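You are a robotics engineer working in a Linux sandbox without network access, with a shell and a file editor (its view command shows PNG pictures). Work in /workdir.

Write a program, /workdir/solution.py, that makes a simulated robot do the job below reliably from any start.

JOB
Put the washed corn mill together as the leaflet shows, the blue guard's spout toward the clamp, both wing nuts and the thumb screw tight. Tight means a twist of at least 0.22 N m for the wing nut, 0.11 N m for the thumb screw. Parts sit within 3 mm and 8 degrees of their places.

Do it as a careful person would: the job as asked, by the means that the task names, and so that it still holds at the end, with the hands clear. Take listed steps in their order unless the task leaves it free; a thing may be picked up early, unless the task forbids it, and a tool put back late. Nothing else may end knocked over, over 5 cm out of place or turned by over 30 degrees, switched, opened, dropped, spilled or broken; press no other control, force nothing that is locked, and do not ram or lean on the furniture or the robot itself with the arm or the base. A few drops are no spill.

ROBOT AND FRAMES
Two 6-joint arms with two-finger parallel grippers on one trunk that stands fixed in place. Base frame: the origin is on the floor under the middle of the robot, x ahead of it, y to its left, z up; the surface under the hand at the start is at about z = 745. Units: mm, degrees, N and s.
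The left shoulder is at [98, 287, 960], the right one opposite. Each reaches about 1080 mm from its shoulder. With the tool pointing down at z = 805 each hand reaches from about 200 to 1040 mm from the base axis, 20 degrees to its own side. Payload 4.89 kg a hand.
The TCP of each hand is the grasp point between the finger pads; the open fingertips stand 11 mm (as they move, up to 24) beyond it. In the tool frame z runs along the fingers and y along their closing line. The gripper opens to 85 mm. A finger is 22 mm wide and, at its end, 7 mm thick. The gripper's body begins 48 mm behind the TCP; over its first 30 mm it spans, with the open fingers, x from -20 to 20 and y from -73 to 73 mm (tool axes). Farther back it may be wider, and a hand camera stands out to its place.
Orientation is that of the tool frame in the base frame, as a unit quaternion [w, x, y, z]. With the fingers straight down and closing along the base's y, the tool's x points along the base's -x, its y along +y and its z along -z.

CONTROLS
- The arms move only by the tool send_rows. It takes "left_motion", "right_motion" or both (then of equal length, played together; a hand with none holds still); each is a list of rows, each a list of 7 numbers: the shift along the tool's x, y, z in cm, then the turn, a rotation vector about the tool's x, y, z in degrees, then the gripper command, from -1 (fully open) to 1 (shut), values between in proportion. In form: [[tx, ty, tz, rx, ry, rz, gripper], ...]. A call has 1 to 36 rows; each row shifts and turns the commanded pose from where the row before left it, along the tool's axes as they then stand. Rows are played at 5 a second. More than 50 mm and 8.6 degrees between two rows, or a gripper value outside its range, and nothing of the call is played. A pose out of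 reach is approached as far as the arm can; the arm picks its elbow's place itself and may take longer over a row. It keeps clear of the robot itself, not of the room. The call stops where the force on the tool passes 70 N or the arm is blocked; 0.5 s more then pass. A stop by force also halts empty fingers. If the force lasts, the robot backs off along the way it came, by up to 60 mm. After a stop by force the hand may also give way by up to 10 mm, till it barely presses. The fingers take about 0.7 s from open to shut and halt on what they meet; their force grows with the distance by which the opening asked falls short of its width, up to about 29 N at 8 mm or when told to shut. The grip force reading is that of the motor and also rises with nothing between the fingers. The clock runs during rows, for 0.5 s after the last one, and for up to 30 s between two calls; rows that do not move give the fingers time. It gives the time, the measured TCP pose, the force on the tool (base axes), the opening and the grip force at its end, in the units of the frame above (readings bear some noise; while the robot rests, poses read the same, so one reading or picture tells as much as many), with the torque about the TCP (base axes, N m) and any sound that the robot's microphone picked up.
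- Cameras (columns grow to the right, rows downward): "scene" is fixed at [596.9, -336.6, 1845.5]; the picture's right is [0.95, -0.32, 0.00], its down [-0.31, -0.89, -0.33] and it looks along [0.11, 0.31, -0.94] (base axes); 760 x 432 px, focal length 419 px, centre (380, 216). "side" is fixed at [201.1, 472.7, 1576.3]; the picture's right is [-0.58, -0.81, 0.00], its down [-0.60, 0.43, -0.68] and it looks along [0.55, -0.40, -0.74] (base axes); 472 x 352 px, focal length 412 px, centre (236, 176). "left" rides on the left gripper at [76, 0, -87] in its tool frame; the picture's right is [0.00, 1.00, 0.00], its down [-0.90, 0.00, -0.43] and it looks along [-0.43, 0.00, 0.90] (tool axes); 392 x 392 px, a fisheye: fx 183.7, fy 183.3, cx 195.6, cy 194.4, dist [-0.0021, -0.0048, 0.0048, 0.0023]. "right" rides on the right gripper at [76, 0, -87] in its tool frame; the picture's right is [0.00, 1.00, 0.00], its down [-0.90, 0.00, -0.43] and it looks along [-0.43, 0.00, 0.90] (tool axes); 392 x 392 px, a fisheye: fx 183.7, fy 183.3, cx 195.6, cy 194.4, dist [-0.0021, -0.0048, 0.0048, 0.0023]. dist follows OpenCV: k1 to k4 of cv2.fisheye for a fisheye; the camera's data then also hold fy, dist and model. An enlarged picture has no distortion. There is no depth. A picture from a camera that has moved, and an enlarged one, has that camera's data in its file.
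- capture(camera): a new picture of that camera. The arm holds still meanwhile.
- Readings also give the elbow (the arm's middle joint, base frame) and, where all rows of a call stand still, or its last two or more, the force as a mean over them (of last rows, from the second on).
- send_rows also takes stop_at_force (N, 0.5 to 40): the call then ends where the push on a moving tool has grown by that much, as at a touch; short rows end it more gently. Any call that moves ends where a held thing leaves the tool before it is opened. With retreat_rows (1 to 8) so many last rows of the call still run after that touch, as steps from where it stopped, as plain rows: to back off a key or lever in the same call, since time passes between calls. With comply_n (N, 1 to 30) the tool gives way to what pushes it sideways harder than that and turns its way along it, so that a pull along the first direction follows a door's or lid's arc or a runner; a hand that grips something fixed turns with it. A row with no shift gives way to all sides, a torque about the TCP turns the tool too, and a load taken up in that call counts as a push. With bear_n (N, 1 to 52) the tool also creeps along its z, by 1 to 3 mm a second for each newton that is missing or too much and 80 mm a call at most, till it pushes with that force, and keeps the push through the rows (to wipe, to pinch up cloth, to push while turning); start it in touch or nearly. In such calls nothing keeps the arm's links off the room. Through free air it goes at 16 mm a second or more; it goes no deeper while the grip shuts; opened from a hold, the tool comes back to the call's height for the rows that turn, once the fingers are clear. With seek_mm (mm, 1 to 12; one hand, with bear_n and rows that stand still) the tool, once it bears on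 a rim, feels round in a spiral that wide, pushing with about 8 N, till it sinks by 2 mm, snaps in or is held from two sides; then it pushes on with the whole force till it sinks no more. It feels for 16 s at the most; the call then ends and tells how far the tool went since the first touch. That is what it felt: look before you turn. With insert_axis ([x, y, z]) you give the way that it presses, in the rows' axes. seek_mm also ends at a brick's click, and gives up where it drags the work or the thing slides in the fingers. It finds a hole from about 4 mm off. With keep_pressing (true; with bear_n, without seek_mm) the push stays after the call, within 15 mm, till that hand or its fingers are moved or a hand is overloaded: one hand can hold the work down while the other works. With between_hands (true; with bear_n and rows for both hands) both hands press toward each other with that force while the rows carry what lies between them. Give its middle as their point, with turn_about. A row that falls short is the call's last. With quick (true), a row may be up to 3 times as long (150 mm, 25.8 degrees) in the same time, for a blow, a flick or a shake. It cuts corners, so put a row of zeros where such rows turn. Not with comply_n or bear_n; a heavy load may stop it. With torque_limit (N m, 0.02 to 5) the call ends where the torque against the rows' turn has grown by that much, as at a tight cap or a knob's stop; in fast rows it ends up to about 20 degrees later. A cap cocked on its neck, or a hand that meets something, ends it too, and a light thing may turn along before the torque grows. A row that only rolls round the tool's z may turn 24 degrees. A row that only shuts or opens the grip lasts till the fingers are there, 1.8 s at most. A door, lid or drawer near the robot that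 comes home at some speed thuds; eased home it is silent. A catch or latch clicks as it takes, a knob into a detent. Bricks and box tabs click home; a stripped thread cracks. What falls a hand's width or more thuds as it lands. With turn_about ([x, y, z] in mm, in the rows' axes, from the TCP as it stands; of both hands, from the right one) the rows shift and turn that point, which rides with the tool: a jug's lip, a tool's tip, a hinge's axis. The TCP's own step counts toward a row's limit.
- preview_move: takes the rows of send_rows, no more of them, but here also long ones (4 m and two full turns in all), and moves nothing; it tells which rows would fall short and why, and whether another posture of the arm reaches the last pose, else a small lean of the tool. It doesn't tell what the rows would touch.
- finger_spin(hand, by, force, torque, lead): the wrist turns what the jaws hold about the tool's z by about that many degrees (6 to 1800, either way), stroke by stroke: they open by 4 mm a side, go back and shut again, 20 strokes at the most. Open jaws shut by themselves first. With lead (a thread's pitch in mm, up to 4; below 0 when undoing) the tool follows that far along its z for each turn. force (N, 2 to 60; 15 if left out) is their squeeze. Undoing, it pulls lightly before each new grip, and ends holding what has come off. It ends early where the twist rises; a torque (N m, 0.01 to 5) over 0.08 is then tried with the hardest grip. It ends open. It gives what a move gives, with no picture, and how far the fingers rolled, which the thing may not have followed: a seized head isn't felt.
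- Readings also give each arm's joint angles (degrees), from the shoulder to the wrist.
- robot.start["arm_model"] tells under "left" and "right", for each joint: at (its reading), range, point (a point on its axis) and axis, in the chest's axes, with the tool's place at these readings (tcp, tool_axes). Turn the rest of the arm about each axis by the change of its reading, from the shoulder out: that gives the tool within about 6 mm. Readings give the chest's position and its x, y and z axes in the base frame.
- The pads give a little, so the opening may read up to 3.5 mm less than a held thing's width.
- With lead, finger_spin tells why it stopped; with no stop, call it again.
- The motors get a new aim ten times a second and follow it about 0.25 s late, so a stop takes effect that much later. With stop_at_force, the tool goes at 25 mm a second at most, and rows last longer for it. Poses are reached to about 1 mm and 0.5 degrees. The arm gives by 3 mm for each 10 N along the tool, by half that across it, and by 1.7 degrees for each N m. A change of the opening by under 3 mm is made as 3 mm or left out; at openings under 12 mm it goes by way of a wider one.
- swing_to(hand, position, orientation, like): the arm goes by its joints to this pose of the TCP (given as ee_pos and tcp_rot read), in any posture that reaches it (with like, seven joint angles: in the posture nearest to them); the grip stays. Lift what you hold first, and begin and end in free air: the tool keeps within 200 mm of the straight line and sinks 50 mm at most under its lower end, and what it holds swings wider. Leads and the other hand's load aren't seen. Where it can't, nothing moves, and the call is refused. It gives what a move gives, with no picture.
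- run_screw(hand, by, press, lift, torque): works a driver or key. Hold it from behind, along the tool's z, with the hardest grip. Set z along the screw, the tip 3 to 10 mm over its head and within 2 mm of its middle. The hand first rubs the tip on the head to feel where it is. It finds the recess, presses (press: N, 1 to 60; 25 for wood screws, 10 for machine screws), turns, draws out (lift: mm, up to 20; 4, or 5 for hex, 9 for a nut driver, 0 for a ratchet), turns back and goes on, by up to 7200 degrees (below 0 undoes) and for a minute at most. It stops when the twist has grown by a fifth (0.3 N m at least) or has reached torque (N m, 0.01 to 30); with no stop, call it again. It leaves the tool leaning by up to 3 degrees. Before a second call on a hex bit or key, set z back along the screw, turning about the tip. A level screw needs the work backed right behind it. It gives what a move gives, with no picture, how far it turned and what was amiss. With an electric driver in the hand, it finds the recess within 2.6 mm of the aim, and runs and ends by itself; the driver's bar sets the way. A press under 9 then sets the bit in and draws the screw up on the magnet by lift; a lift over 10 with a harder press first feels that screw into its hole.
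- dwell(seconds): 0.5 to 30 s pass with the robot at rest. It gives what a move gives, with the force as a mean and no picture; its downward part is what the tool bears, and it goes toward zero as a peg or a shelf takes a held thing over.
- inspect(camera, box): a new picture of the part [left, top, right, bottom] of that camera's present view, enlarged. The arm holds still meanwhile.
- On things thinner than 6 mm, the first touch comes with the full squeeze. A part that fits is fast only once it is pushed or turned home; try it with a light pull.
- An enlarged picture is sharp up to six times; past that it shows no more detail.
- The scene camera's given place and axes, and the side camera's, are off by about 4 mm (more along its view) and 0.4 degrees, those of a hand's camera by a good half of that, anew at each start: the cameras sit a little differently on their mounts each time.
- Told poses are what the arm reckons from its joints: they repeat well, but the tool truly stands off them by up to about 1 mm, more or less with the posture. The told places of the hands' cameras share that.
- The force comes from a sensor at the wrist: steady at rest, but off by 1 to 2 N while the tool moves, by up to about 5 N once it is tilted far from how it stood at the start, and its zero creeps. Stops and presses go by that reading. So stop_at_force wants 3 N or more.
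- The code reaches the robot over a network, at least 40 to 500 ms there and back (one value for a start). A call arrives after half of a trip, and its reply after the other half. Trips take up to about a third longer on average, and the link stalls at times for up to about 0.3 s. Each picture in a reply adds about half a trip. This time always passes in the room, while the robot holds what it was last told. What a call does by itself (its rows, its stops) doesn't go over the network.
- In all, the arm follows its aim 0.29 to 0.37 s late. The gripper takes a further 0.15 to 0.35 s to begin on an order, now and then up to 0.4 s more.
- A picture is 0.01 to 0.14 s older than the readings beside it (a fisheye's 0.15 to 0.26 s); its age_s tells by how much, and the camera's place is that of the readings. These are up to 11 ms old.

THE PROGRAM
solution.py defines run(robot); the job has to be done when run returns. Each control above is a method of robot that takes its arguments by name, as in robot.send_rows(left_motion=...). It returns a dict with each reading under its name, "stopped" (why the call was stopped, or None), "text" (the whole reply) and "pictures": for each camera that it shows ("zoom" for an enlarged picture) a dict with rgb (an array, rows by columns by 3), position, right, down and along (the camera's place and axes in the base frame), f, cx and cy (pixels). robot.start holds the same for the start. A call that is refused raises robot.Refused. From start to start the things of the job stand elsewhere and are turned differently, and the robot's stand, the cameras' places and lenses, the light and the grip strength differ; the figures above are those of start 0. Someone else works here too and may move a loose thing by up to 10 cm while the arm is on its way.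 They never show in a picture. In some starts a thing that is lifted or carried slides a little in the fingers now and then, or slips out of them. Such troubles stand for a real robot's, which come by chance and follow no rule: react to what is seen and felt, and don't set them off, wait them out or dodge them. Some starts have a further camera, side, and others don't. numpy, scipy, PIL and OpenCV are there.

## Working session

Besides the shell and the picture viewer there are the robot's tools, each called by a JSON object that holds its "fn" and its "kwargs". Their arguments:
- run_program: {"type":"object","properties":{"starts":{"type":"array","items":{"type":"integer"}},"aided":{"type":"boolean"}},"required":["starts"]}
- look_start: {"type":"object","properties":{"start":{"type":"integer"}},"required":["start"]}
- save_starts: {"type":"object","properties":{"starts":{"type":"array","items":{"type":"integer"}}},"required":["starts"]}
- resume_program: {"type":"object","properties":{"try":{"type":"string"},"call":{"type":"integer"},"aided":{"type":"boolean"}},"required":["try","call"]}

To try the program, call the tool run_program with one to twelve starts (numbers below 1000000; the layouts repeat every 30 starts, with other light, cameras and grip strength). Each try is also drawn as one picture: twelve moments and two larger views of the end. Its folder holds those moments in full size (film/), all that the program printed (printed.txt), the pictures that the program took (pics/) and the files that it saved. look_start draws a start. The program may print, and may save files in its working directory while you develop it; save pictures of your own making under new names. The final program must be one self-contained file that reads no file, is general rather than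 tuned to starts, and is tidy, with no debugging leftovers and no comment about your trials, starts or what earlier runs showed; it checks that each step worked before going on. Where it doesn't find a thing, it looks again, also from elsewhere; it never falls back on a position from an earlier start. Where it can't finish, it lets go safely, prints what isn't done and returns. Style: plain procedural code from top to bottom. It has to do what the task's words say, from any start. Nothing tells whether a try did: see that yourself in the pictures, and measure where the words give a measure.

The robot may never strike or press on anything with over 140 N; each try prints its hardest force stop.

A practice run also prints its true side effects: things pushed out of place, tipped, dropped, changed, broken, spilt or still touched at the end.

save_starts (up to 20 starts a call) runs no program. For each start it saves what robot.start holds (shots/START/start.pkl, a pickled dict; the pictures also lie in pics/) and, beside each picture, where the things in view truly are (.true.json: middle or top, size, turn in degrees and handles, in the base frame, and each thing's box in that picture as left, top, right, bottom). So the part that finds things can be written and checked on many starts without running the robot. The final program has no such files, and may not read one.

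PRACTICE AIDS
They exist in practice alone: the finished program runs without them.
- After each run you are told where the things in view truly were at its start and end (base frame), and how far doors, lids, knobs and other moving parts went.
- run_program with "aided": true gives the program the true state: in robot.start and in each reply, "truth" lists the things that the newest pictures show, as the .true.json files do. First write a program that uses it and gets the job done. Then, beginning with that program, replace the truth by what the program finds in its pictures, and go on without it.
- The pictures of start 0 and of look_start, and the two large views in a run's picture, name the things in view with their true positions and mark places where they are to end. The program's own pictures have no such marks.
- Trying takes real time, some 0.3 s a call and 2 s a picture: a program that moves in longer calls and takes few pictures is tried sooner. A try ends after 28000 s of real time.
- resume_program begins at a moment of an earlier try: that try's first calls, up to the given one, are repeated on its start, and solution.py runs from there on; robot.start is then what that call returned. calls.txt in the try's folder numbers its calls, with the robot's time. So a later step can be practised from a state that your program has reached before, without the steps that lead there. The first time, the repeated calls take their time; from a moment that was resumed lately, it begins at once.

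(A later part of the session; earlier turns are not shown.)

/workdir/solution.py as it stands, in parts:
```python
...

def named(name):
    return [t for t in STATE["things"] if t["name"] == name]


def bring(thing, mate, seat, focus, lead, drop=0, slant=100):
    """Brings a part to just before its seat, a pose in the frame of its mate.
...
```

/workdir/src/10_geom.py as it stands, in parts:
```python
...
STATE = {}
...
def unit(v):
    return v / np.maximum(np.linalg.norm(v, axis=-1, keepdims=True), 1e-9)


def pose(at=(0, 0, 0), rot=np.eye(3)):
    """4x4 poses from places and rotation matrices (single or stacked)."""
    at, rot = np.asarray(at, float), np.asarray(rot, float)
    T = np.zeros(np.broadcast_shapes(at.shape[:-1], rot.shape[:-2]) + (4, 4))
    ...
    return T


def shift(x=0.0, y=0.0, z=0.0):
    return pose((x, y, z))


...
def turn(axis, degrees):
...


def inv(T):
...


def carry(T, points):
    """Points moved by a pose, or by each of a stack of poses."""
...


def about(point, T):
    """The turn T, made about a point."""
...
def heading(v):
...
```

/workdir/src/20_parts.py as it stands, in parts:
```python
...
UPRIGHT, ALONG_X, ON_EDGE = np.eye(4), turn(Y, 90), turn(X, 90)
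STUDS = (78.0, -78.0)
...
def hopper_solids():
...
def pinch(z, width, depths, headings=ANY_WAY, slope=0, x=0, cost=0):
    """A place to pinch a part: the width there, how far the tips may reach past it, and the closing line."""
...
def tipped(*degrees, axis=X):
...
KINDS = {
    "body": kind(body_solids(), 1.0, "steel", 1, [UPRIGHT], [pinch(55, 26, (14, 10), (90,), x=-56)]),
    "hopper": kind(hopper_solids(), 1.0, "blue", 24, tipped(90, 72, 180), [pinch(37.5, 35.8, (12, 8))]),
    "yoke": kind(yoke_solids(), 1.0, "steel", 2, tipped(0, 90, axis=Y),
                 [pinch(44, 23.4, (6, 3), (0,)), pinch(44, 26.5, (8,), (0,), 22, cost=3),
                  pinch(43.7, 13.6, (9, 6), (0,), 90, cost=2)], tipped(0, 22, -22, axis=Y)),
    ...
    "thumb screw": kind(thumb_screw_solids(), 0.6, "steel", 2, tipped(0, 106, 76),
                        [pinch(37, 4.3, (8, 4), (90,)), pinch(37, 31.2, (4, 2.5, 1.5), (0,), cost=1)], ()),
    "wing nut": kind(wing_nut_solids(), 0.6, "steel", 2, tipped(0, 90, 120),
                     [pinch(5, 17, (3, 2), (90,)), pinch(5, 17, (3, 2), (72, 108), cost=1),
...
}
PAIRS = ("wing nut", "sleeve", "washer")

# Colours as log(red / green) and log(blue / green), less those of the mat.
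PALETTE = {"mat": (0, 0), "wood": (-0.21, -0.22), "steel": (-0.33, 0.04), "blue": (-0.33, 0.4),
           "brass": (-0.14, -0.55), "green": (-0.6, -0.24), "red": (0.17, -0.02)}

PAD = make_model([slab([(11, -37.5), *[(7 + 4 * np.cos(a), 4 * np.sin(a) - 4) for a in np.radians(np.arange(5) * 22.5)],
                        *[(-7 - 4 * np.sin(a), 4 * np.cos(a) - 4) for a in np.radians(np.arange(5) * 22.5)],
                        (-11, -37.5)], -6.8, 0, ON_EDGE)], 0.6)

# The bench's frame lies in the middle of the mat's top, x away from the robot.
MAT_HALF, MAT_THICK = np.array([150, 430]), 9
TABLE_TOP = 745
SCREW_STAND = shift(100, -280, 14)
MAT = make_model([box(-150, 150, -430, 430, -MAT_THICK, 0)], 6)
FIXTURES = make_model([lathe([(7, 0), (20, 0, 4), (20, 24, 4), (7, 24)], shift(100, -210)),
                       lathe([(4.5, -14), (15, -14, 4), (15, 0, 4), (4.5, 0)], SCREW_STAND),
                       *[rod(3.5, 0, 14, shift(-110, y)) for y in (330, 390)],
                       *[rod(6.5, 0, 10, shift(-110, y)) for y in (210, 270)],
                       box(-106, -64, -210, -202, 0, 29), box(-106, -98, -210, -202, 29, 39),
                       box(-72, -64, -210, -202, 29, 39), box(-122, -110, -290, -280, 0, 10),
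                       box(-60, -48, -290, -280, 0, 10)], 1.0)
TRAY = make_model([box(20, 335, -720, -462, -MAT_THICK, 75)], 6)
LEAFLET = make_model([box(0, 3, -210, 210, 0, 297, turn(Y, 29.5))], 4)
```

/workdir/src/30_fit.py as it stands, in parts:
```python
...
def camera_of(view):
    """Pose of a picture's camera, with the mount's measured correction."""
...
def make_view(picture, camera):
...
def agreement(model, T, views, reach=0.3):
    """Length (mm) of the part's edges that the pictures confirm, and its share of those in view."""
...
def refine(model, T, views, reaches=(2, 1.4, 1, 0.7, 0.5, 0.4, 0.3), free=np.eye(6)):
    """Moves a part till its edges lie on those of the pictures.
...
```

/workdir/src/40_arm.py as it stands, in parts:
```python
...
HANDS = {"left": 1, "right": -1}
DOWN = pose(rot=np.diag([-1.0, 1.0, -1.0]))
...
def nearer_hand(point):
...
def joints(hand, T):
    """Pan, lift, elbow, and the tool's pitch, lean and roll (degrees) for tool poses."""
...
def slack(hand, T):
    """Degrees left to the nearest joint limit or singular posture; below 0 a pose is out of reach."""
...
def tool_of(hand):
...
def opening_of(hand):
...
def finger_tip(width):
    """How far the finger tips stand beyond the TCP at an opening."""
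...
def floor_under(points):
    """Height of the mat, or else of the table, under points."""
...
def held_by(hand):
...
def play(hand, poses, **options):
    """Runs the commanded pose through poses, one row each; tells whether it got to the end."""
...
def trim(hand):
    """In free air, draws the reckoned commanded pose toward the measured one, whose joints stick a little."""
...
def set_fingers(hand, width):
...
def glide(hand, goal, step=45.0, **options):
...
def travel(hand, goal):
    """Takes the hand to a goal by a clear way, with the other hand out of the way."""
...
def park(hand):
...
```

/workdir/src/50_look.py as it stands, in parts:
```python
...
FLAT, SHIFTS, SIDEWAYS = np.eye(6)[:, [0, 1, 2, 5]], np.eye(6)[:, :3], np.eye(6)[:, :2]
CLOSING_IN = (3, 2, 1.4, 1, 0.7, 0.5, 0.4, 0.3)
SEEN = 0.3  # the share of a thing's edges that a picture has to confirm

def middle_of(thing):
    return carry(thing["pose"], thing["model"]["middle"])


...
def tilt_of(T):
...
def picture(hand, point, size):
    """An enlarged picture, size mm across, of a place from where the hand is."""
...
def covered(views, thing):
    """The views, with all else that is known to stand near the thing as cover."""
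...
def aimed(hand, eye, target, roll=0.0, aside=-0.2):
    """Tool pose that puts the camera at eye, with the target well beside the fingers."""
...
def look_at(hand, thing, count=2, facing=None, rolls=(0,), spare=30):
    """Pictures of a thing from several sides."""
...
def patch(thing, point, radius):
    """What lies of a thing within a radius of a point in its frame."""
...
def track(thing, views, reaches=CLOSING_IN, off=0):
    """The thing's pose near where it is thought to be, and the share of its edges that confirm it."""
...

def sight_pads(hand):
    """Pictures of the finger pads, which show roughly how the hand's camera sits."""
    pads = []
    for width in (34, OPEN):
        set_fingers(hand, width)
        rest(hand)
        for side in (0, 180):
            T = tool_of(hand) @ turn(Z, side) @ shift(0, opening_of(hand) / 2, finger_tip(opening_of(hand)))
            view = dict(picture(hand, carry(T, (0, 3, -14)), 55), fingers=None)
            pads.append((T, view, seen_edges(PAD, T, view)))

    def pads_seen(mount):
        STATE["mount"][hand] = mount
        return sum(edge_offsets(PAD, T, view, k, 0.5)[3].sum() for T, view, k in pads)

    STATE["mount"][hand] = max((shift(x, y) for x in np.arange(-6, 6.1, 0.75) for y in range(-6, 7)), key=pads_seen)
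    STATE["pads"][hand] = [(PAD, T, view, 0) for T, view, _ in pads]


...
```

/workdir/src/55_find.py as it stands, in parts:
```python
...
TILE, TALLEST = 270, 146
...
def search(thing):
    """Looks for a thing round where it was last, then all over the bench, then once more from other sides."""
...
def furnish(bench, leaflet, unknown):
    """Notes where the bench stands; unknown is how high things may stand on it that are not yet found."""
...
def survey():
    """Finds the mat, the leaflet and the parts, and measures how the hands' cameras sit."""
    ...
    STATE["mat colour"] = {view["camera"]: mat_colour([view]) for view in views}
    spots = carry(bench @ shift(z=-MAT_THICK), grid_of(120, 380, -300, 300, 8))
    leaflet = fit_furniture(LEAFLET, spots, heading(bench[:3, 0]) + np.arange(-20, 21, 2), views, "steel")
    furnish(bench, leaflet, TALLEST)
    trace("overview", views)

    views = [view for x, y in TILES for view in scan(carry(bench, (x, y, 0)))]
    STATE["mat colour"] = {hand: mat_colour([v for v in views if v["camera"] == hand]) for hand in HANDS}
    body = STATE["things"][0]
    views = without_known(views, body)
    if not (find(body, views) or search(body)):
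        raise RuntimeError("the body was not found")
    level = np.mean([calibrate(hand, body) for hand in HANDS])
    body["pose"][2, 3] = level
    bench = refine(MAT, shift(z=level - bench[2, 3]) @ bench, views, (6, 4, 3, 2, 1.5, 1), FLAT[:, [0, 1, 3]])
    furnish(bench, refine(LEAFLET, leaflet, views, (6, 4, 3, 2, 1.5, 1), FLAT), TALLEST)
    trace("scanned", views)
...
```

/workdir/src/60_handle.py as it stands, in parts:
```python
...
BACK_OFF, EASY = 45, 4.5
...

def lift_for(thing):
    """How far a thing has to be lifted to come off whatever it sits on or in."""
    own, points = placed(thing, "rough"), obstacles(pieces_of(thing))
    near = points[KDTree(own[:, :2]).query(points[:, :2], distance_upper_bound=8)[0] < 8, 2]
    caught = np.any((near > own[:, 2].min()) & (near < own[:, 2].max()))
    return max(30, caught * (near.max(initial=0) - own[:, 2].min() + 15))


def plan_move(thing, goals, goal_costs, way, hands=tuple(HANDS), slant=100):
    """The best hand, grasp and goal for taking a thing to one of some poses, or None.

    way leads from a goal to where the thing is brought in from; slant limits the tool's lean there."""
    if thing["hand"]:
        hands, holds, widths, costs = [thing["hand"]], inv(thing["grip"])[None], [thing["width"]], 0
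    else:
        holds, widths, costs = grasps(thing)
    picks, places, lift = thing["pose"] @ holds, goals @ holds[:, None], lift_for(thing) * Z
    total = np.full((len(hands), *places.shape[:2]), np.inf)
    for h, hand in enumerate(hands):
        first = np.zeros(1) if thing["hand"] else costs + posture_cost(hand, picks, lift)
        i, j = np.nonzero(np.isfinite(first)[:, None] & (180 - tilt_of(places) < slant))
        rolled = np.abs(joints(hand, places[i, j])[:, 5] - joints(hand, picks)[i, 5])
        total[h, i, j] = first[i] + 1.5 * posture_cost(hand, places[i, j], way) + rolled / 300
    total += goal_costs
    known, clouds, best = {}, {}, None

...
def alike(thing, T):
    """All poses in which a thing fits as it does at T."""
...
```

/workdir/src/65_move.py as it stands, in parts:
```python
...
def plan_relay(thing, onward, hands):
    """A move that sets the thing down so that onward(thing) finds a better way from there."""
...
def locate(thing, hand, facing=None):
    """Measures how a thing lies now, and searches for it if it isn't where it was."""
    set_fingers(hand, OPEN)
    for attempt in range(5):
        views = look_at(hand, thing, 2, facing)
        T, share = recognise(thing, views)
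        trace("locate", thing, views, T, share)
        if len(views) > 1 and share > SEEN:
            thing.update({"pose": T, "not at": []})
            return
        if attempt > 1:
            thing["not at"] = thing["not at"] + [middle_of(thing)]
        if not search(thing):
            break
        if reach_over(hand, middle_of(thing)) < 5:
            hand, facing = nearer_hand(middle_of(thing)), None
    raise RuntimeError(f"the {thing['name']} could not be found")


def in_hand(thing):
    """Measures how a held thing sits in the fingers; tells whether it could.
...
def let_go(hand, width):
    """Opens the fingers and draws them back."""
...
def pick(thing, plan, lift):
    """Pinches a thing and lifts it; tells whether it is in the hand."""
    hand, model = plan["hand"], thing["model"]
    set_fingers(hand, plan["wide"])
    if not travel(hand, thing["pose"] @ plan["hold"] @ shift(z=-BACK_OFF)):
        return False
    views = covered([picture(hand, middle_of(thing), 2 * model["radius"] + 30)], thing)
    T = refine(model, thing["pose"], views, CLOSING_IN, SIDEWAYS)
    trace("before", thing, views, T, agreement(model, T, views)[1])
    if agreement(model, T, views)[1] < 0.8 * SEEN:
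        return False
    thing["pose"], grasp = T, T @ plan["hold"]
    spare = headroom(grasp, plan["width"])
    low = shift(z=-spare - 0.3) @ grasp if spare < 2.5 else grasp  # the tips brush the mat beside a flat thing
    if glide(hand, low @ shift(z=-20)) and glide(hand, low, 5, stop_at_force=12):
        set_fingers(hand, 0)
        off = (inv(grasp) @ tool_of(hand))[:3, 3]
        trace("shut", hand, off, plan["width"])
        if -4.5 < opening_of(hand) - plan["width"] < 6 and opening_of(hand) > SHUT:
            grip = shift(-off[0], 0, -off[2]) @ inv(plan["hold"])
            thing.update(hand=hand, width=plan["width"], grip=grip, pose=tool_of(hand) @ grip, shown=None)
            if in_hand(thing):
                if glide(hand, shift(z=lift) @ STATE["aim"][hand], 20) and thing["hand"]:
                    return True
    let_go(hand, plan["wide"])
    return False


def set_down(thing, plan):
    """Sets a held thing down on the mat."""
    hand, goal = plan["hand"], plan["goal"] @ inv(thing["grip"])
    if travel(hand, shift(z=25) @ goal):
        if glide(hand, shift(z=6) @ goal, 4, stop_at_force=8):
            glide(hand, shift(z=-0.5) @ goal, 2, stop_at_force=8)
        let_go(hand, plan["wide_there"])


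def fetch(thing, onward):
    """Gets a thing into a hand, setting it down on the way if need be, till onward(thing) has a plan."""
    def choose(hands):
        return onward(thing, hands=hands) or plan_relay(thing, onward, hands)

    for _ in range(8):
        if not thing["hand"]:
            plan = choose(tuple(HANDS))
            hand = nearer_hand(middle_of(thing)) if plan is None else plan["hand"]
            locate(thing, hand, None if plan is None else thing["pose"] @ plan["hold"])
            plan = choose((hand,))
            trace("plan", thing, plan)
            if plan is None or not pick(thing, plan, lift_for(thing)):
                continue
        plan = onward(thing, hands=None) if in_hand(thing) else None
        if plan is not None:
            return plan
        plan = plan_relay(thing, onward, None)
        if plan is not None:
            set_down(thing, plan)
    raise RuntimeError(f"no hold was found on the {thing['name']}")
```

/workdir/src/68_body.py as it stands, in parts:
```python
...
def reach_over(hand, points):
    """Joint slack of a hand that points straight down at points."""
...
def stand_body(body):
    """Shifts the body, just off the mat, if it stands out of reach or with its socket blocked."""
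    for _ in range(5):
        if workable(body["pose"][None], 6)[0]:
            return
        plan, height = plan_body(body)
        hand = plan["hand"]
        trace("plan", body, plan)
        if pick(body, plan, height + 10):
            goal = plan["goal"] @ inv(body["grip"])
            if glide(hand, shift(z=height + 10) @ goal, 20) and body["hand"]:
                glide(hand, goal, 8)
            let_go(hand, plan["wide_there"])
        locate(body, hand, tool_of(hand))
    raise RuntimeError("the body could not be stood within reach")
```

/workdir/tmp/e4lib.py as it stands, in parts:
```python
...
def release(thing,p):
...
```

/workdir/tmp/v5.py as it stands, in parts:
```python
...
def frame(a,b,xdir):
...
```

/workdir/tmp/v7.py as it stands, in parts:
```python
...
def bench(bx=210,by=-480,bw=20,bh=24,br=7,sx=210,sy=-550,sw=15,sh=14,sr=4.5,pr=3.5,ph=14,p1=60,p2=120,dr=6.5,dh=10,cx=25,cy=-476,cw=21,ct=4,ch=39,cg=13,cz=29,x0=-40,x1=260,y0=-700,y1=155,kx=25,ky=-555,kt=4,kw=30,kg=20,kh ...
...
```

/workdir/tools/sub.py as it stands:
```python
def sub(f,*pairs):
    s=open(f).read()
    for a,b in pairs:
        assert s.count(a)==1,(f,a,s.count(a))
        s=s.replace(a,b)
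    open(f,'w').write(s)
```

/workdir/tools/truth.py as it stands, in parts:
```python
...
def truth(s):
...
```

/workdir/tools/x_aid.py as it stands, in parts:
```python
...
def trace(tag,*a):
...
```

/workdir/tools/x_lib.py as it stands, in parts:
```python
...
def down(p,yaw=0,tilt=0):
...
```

```bash
cd /workdir
cat > tmp/s.py <<'EOF'
from sub import sub
sub('src/20_parts.py',
('''    "hopper": kind(hopper_solids(), 1.0, "blue", 24, tipped(90, 72, 180), [pinch(37.5, 35.8, (12, 8))]),''',
 '''    "hopper": kind(hopper_solids(), 1.0, "blue", 24, tipped(90, 72, 180), [pinch(36.5, 35.8, (12, 8))],
                   turn(X, 72) @ turn(Z, np.arange(8) * 45)),'''),
("pinch(37, 31.2, (4, 2.5, 1.5), (0,), cost=1)], ()),","pinch(37, 31.2, (4, 2.5, 1.5), (0,), cost=1)],\n                        tipped(104, -104)),"),
('PAIRS = ("wing nut", "sleeve", "washer")\n','''PAIRS = ("wing nut", "sleeve", "washer")


def step(part, mate, seat, focus, radius, lead, drop=0):
    """A step of the leaflet: a part goes to its seat, a pose in the frame of its mate.

    focus, radius: the piece of the mate by which the part is aimed. lead: how far before its seat
    the part is clear of all else. drop: how far before its seat it is let go."""
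    return dict(part=part, mate=mate, seat=seat, focus=focus, radius=radius, lead=lead, drop=drop)


STEPS = [step("auger", "body", shift(z=3), (0, 0, 87), 40, 88, 7),
         step("ring burr", "body", shift(z=85), (0, 0, 87), 40, 54),
         step("hub burr", "auger", shift(z=90.5), (0, 0, 112), 28, 44),
         step("guard", "body", shift(z=85), (0, 0, 87), 50, 54),
         step("thrust ring", "auger", shift(z=110), (0, 0, 122), 20, 25),
         step("spring", "auger", shift(z=116), (0, 0, 125), 18, 19),
         step("cup", "auger", shift(z=129.5), (0, 0, 130), 15, 5),
         *[step("sleeve", "body", shift(0, y, 85), (0, y, 130), 22, 60, 20) for y in STUDS],
         step("yoke", "body", shift(z=115), (0, 0, 130), 90, 30),
         *[step("washer", "body", shift(0, y, 124.5), (0, y, 134), 18, 20, 6) for y in STUDS],
         *[step("wing nut", "body", shift(0, y, 137), (0, y, 136), 18, 7) for y in STUDS],
         step("thumb screw", "yoke", shift(z=40), (0, 0, 44), 25, 10.5),
         step("hopper", "body", shift(33, 0, 55) @ ALONG_X, (57, 0, 55), 30, 25)]

# home: height in the body when tight. tips: where the finger tips hold. wide: their opening between strokes.
THREADS = {"wing nut": dict(home=128.5, tips=4.5, width=17, wide=48, twist=0.33),
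           "thumb screw": dict(home=148, tips=34, width=4.3, wide=42, twist=0.19)}
PITCH = 1.25
'''))
sub('src/50_look.py',
('''def sight_pads(hand):''','''def centre(hand, thing, turning=False):
    """Corrects a thing's place by one picture from where the hand is; tells whether the thing is there.

    It is moved across the line of sight alone, and level rather than up or down."""
    model, middle = thing["model"], middle_of(thing)
    views = covered([picture(hand, middle, 2 * model["radius"] + 20)], thing)
    sight = middle - camera_of(views[0])[:3, 3]
    level = unit(np.cross(sight + 1e-3 * X, Z))
    free = np.array([[*level, 0, 0, 0], [*unit(np.cross(level, sight) * [1, 1, 0.4]), 0, 0, 0], [0, 0, 0, *Z]])
    T = refine(model, thing["pose"], views, CLOSING_IN, free[:3 if turning else 2].T)
    trace("centre", thing, views, T, agreement(model, T, views)[1])
    if agreement(model, T, views)[1] < 0.8 * SEEN:
        return False
    thing["pose"] = T
    return True


def grounded(thing, T, views):
    """The pose, moved along the line of sight till the thing rests on the bench, if it nearly does."""
    model = thing["model"]
    points = carry(T, model["hull"])
    floor = floor_under(points)
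    gap = np.min(points[:, 2] - floor) - np.clip(T[2, 2] * model["hull"][:, 2].min(), 0, 1)
    if abs(gap) > 4.5 or np.ptp(floor) > 0:
        return T
    sight = np.sum([unit(points.mean(0) - camera_of(view)[:3, 3]) for view in views], 0)
    T = pose((np.clip(gap, -0.5, 0.5) - gap) * sight / sight[2]) @ T
    return refine(model, T, covered(views, thing), CLOSING_IN[2:], FLAT[:, [0, 1, 3]])


def sight_pads(hand):'''),
('''def middle_of(thing):''','''def named(name):
    return next(thing for thing in STATE["things"] if thing["name"] == name)


def middle_of(thing):'''))
sub('src/55_find.py',('body = STATE["things"][0]','body = named("body")'))
sub('src/60_handle.py',
('''def lift_for(thing):
    """How far a thing has to be lifted to come off whatever it sits on or in."""
''','''def way_out(thing):
    """The shift that takes a thing off whatever it sits on or in."""
    if thing["name"] == "hopper" and np.linalg.norm(carry(inv(named("body")["pose"]), thing["pose"][:3, 3]) - (45, 0, 55)) < 18:
        return 38 * thing["pose"][:3, 2]
'''),
("    return max(30, caught * (near.max(initial=0) - own[:, 2].min() + 15))","    return max(30, caught * (near.max(initial=0) - own[:, 2].min() + 15)) * Z"),
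("goals @ holds[:, None], lift_for(thing) * Z\n","""goals @ holds[:, None], way_out(thing)
    for tried in thing["tried"]:
        costs = costs + 1.5 * (np.abs(picks - tried)[:, :3] < [0.15, 0.15, 0.15, 4]).all((1, 2))
"""))
sub('src/65_move.py',
('''            thing.update({"pose": T, "not at": []})''','''            thing.update({"pose": grounded(thing, T, views), "not at": []})'''),
('''    views = covered([picture(hand, middle_of(thing), 2 * model["radius"] + 30)], thing)
    T = refine(model, thing["pose"], views, CLOSING_IN, SIDEWAYS)
    trace("before", thing, views, T, agreement(model, T, views)[1])
    if agreement(model, T, views)[1] < 0.8 * SEEN:
        return False
    thing["pose"], grasp = T, T @ plan["hold"]
''','''    if not centre(hand, thing):
        return False
    grasp = thing["pose"] @ plan["hold"]
'''),
('''    hand, model = plan["hand"], thing["model"]
    set_fingers(hand, plan["wide"])''','''    hand = plan["hand"]
    thing["tried"].append(thing["pose"] @ plan["hold"])
    set_fingers(hand, plan["wide"])'''),
('''glide(hand, shift(z=lift) @ STATE["aim"][hand], 20)''','''glide(hand, pose(lift) @ STATE["aim"][hand], 20)'''),
('''def set_down(thing, plan):
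    """Sets a held thing down on the mat."""
    hand, goal = plan["hand"], plan["goal"] @ inv(thing["grip"])
    if travel(hand, shift(z=25) @ goal):
        if glide(hand, shift(z=6) @ goal, 4, stop_at_force=8):
            glide(hand, shift(z=-0.5) @ goal, 2, stop_at_force=8)
        let_go(hand, plan["wide_there"])
''','''def set_down(thing, onward=lambda thing, hands: dict(cost=0)):
    """Sets a held thing down on the mat, if may be so that onward(thing) finds a good way from there."""
    as_it_is = dict(thing, rests=[pose(rot=thing["pose"][:3, :3])])
    plan = plan_relay(thing, onward, None) or plan_relay(as_it_is, onward, None)
    trace("plan", thing, plan)
    if plan is None:
        return
    hand, goal = plan["hand"], plan["goal"] @ inv(thing["grip"])
    if travel(hand, shift(z=min(thing["model"]["radius"] + 10, 50)) @ goal):
        if glide(hand, shift(z=6) @ goal, 4, stop_at_force=8):
            glide(hand, shift(z=-0.5) @ goal, 2, stop_at_force=8)
        let_go(hand, plan["wide_there"])
'''),
('''    for _ in range(8):
        if not thing["hand"]:
            plan = choose(tuple(HANDS))''','''    if thing["pose"] is None and not search(thing):
        raise RuntimeError(f"the {thing['name']} could not be found")
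    for _ in range(10):
        if not thing["hand"]:
            plan = choose(tuple(HANDS))'''),
("pick(thing, plan, lift_for(thing))","pick(thing, plan, way_out(thing))"),
('''        plan = plan_relay(thing, onward, None)
        if plan is not None:
            set_down(thing, plan)
''','''        set_down(thing, onward)
'''))
sub('src/68_body.py',("pick(body, plan, height + 10)","pick(body, plan, (height + 10) * Z)"))
EOF
./py tmp/s.py
cat > src/70_steps.py <<'EOF'
# ---------------------------------------------------------------- fitting a part

# Tries for a part that lands on a rim: mm along the line of sight, across it, and round the part's edge.
PROBES = [(0, 0, 0), (1.6, 0, 0), (-1.6, 0, 0), (0, 0, 1.5), (0, 0, -1.5), (3.2, 0, 0), (-3.2, 0, 0),
          (0, 1.5, 0), (0, -1.5, 0), (4.8, 0, 0), (-4.8, 0, 0), (0, 0, 4), (0, 0, -4)]
PLAIN = 0.42  # the share of its edges that shows a part among those of the mill


def place_mill(T):
    """Notes a new pose of the body, and of all that is fitted to it."""
    named("body")["pose"] = T
    for thing in STATE["things"]:
        if thing["seat"] is not None:
            thing["pose"] = T @ thing["seat"]


def locate_mill():
    body = named("body")
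    locate(body, nearer_hand(middle_of(body)))
    place_mill(body["pose"])


def seat_of(step):
    return named(step["mate"])["pose"] @ step["seat"]


def bring(thing, step):
    """Brings a part to just before its seat; gives the plan, or None."""
    def onward(part, hands):
        fits = dict(thing, fold=24) if thing["name"] in THREADS else thing
        way = (step["lead"] - step["drop"] + 12) * seat_of(step)[:3, 2]
        return plan_move(part, alike(fits, seat_of(step) @ shift(z=step["drop"])), 0, way, hands)

    for _ in range(3):
        plan = fetch(thing, onward)
        grip, plan["variant"] = thing["grip"], inv(seat_of(step) @ shift(z=step["drop"])) @ plan["goal"]
        if not travel(plan["hand"], seat_of(step) @ shift(z=step["lead"] + 12) @ plan["variant"] @ inv(grip)):
            return None
        if in_hand(thing) and thing["grip"] is grip:
            return plan
    return None


def insert(thing, step, plan, seat):
    """Slides a held part onto its seat, feeling for the way in; tells whether it got there."""
    hand, clear = plan["hand"], shift(z=step["lead"] + 3)
    along = unit(carry(inv(seat), (tool_of(hand) @ STATE["lens"][hand])[:3, 3]) * [1, 1, 0])
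    keyed = thing["fold"] < 24 and thing["name"] not in THREADS
    for k, (ahead, aside, around) in enumerate(p for p in PROBES if keyed or not p[2]):
        if k % 4 == 1 and not in_hand(thing):
            return False
        place = seat @ pose(ahead * along + aside * np.cross(Z, along))
        hold = turn(Z, np.degrees(around / thing["model"]["radius"])) @ plan["variant"] @ inv(thing["grip"])
        if not glide(hand, place @ clear @ hold):
            return False
        trim(hand)
        glide(hand, place @ shift(z=step["drop"] or -1.5) @ hold, 1.6, stop_at_force=5)
        height = carry(inv(seat) @ thing["pose"] @ inv(plan["variant"]), (0, 0, 0))[2]
        trace("probe", hand, k, height)
        if not thing["hand"] or height < step["drop"] + 3:
            return bool(thing["hand"])
        glide(hand, pose((step["lead"] + 3 - height) * seat[:3, 2]) @ STATE["aim"][hand], 10)
    return False


def seated(thing, seat, hand):
    """Looks how a part has come to lie; tells whether that is on its seat, a pose in the body's frame."""
    body, middle = named("body"), thing["model"]["middle"]
    thing.update(pose=body["pose"] @ seat, seat=None)
    part = patch(thing, (0, 0, 112), 28) if thing["name"] == "auger" else dict(thing, pieces=[thing])
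    views = look_at(hand, part, 2, tool_of(hand), spare=55)
    if len(views) < 2:
        return False
    T = refine(body["model"], body["pose"], covered(views, body), CLOSING_IN, FLAT[:, [0, 1, 3]])
    length, share = agreement(body["model"], T, covered(views, body))
    trace("mill", body, T, length, share)
    if length > 150 and share > PLAIN:
        place_mill(T)
    seat, hidden = body["pose"] @ seat, covered(views, part)
    starts = [seat @ shift(z=z) @ turn(Z, a) for z in range(0, 25, 3) for a in range(-36, 49, 12)]
    starts.sort(key=lambda T: -agreement(part["model"], T, hidden, 1.0)[0])
    fits = [track(dict(part, pose=T), views) for T in (seat, *starts[:2])]
    if max(share for _, share in fits) < PLAIN:
        fits += [track(dict(part, pose=seat @ shift(z=z) @ about(middle, turn(axis, 20))), views, off=8)
                 for z in (6, 20) for axis in (X, Y, -X, -Y)]
    T, share = max(fits, key=lambda result: result[1])
    trace("check", part, views, T, share, inv(seat) @ T)
    if share < PLAIN:
        search(thing)
        return False
    thing["pose"], off = T, inv(seat) @ T
    if (abs(off[2, 3]) > 2.8 or np.linalg.norm(off[:2, 3]) > 3.5 or tilt_of(off) > 7.5
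            or thing["fold"] == 1 and abs(heading(off[:3, 0])) > 5):
        return False
    thing["seat"] = inv(body["pose"]) @ seat @ turn(Z, heading(off[:3, 0]))
    place_mill(body["pose"])
    return True


def press_hopper(hand):
    """Pushes the hopper's rim with the sides of the fingers till its shoulder meets the socket."""
    body = named("body")["pose"]
    poses = body @ shift(150, 0, 50) @ turn(Z, [0, 180]) @ DOWN @ shift(z=-finger_tip(70))
    before = poses[np.argmax(slack(hand, poses))]
    set_fingers(hand, 70)
    if travel(hand, shift(z=60) @ before):
        if glide(hand, before, 5, stop_at_force=6):
            glide(hand, pose(-12.5 * body[:3, 0]) @ before, 0.8, stop_at_force=13)
            glide(hand, before, 2)
        glide(hand, shift(z=60) @ STATE["aim"][hand])


def fit(thing, step):
    """Puts a part on its seat, and makes sure that it is there."""
    blind = False
    for _ in range(6):
        plan = bring(thing, step)
        mate = patch(named(step["mate"]), step["focus"], step["radius"])
        aimed_well = plan is not None and (centre(plan["hand"], mate, step["radius"] > 25) or blind)
        if aimed_well and insert(thing, step, plan, mate["pose"] @ step["seat"]):
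            let_go(plan["hand"], plan["wide_there"])
            if thing["name"] == "hopper":
                press_hopper(plan["hand"])
        elif thing["hand"]:
            set_down(thing)
            locate_mill()
            blind = plan is not None and not aimed_well
            continue
        elif np.linalg.norm((middle_of(thing) - seat_of(step)[:3, 3])[:2]) > 70:
            continue
        seat = inv(named("body")["pose"]) @ seat_of(step) @ (UPRIGHT if plan is None else plan["variant"])
        if seated(thing, seat, nearer_hand(middle_of(thing)) if plan is None else plan["hand"]):
            return
    raise RuntimeError(f"the {thing['name']} would not go on")
EOF
cat > src/75_threads.py <<'EOF'
# ---------------------------------------------------------------- tightening


def roll(hand, degrees, step, sink=0.0, **options):
    """Turns the tool about its axis while it sinks along it."""
    share = np.linspace(0, 1, int(abs(degrees) / step) + 2)[1:]
    return play(hand, list(STATE["aim"][hand] @ turn(Z, degrees * share) @ pose(sink * share[:, None] * Z)), **options)


def twist_of(hand):
    return STATE["now"][hand + "_wrist_torque"][2]


def run_down(hand, thread, strokes):
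    """Turns what stands between the fingers by half turns; tells whether it came tight.

    It is pressed lightly at first, and turned slowly near the end, in small steps once it resists."""
    level, idle = STATE["aim"][hand][2, 3], [twist_of(hand)]
    for stroke in range(strokes + 6):
        set_fingers(hand, 0)
        if abs(opening_of(hand) - thread["width"]) > 3.5:
            return False
        twists, wary = [0], 0
        for _ in range(50):
            left = joints(hand, STATE["aim"][hand])[5] + 90
            if left < (-60 if wary > 0 else 1):
                break
            if wary > 0:
                free = roll(hand, 3, 4)
            elif stroke < strokes - 4:
                free = roll(hand, left, 23, PITCH / 2 + 1, torque_limit=0.15)
            else:
                free = roll(hand, left, 6, PITCH / 2, torque_limit=0.13)
            twists.append(twist_of(hand) - np.median(idle))
            wary = 4 if not free or twists[-1] > 0.09 else wary - 1
            if min(twists[-2:]) > thread["twist"]:
                trace("tight", stroke, strokes, np.array(twists), np.median(idle))
                return True
        trace("stroke", hand, stroke, twists)
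        set_fingers(hand, thread["wide"])
        roll(hand, -180, 23, STATE["aim"][hand][2, 3] - level)
        idle.append(twist_of(hand))
    return False


def tighten(thing, home):
    """Takes a nut or screw from above and runs it down to its home, a pose in the body's frame."""
    thread = THREADS[thing["name"]]
    rise = (inv(named("body")["pose"] @ home) @ thing["pose"])[2, 3]
    tips = thread["tips"] - min(rise, 8)

    def grasp_poses():
        level = pose(thing["pose"][:3, 3]) @ turn(Z, heading(thing["pose"][:3, 0]) + np.array([0, 180]))
        return level @ shift(z=tips + finger_tip(thread["width"])) @ DOWN

    hand = max(HANDS, key=lambda hand: reach_over(hand, grasp_poses()[0, :3, 3] + BACK_OFF * Z))
    k = np.argmin(np.abs(joints(hand, grasp_poses())[:, 5] - 20))
    set_fingers(hand, thread["wide"])
    tight = False
    if travel(hand, shift(z=BACK_OFF) @ grasp_poses()[k]):
        if centre(hand, thing) and glide(hand, grasp_poses()[k], 5, stop_at_force=8):
            tight = run_down(hand, thread, max(int(2 * rise / PITCH), 0))
        let_go(hand, thread["wide"])
    else:
        locate_mill()
    yaw = heading((inv(named("body")["pose"]) @ tool_of(hand))[:3, 0])
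    return seated(thing, home @ turn(Z, yaw), hand) and tight


def fasten(thing, step):
    """Puts a nut or screw on its thread and makes it tight."""
    for attempt in range(4):
        home = inv(named("body")["pose"]) @ seat_of(step)
        home = shift(*home[:2, 3], THREADS[thing["name"]]["home"])
        if attempt == 0 or np.linalg.norm((middle_of(thing) - seat_of(step)[:3, 3])[:2]) > 5:
            fit(thing, step)
        if tighten(thing, home):
            return
    raise RuntimeError(f"the {thing['name']} would not come tight")
EOF
cat > src/80_run.py <<'EOF'
# ---------------------------------------------------------------- the job


def begin(robot):
    start = robot.start
    STATE.clear()
    STATE.update(robot=robot, now=start, pads={}, parked=set(), grip=dict.fromkeys(HANDS, -1.0),
                 mount=dict.fromkeys([*HANDS, "scene"], np.eye(4)), fisheye=start["pictures"])
    STATE["mat colour"] = {}
    STATE["aim"] = {hand: tool_of(hand) for hand in HANDS}
    STATE["lens"] = {hand: inv(tool_of(hand)) @ make_view(start["pictures"][hand], hand)["told"] for hand in HANDS}
    STATE["things"] = [{**kind, "name": name, "pose": None, "hand": None, "seat": None, "not at": [], "tried": []}
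                       for name, kind in KINDS.items() for _ in range(2 if name in PAIRS else 1)]
    ahead = shift(850, 0, TABLE_TOP + MAT_THICK)
    furnish(ahead, ahead @ shift(250), TALLEST)


def do_step(step):
    thing = next(t for t in STATE["things"] if t["name"] == step["part"] and t["seat"] is None)
    if thing["name"] in THREADS:
        fasten(thing, step)
    else:
        fit(thing, step)


def stand_clear():
    """Sets down whatever is still held, and takes both hands off the bench."""
    for hand in HANDS:
        if held_by(hand):
            set_down(held_by(hand))
    for hand in HANDS:
        if held_by(hand) is None:
            park(hand)


def run(robot):
    begin(robot)
    steps = list(STEPS)
    try:
        survey()
        stand_body(named("body"))
        while steps:
            do_step(steps[0])
            print("Fitted:", steps.pop(0)["part"])
    except (RuntimeError, robot.Refused) as trouble:
        print(f"Stopped: {trouble}. Not done:", ", ".join(step["part"] for step in steps))
    stand_clear()
EOF
./py - <<'EOF'
from truth import truth
for s in (5,11,13,17,18): print([(u['centre'],u['size']) for u in truth(s) if u['name']=='auger'])
EOF
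```

```text
[([975.0, -378.0, 812.0], [30.0, 30.0, 134.0])]
[([980.0, -543.0, 812.0], [30.0, 30.0, 134.0])]
[([980.0, -494.0, 812.0], [30.0, 30.0, 134.0])]
[([998.0, -458.0, 812.0], [30.0, 30.0, 134.0])]
[([1010.0, -370.0, 812.0], [30.0, 30.0, 134.0])]
```

```bash
cd /workdir; ls; wc -l src/*.py
```

```text
pics
py
runs
shots
solution.py
src
start0
tmp
tools
  168 src/10_geom.py
  164 src/20_parts.py
  186 src/30_fit.py
  251 src/40_arm.py
  193 src/50_look.py
  212 src/55_find.py
  107 src/60_handle.py
  184 src/65_move.py
   63 src/68_body.py
  134 src/70_steps.py
   79 src/75_threads.py
   47 src/80_run.py
 1788 total
```

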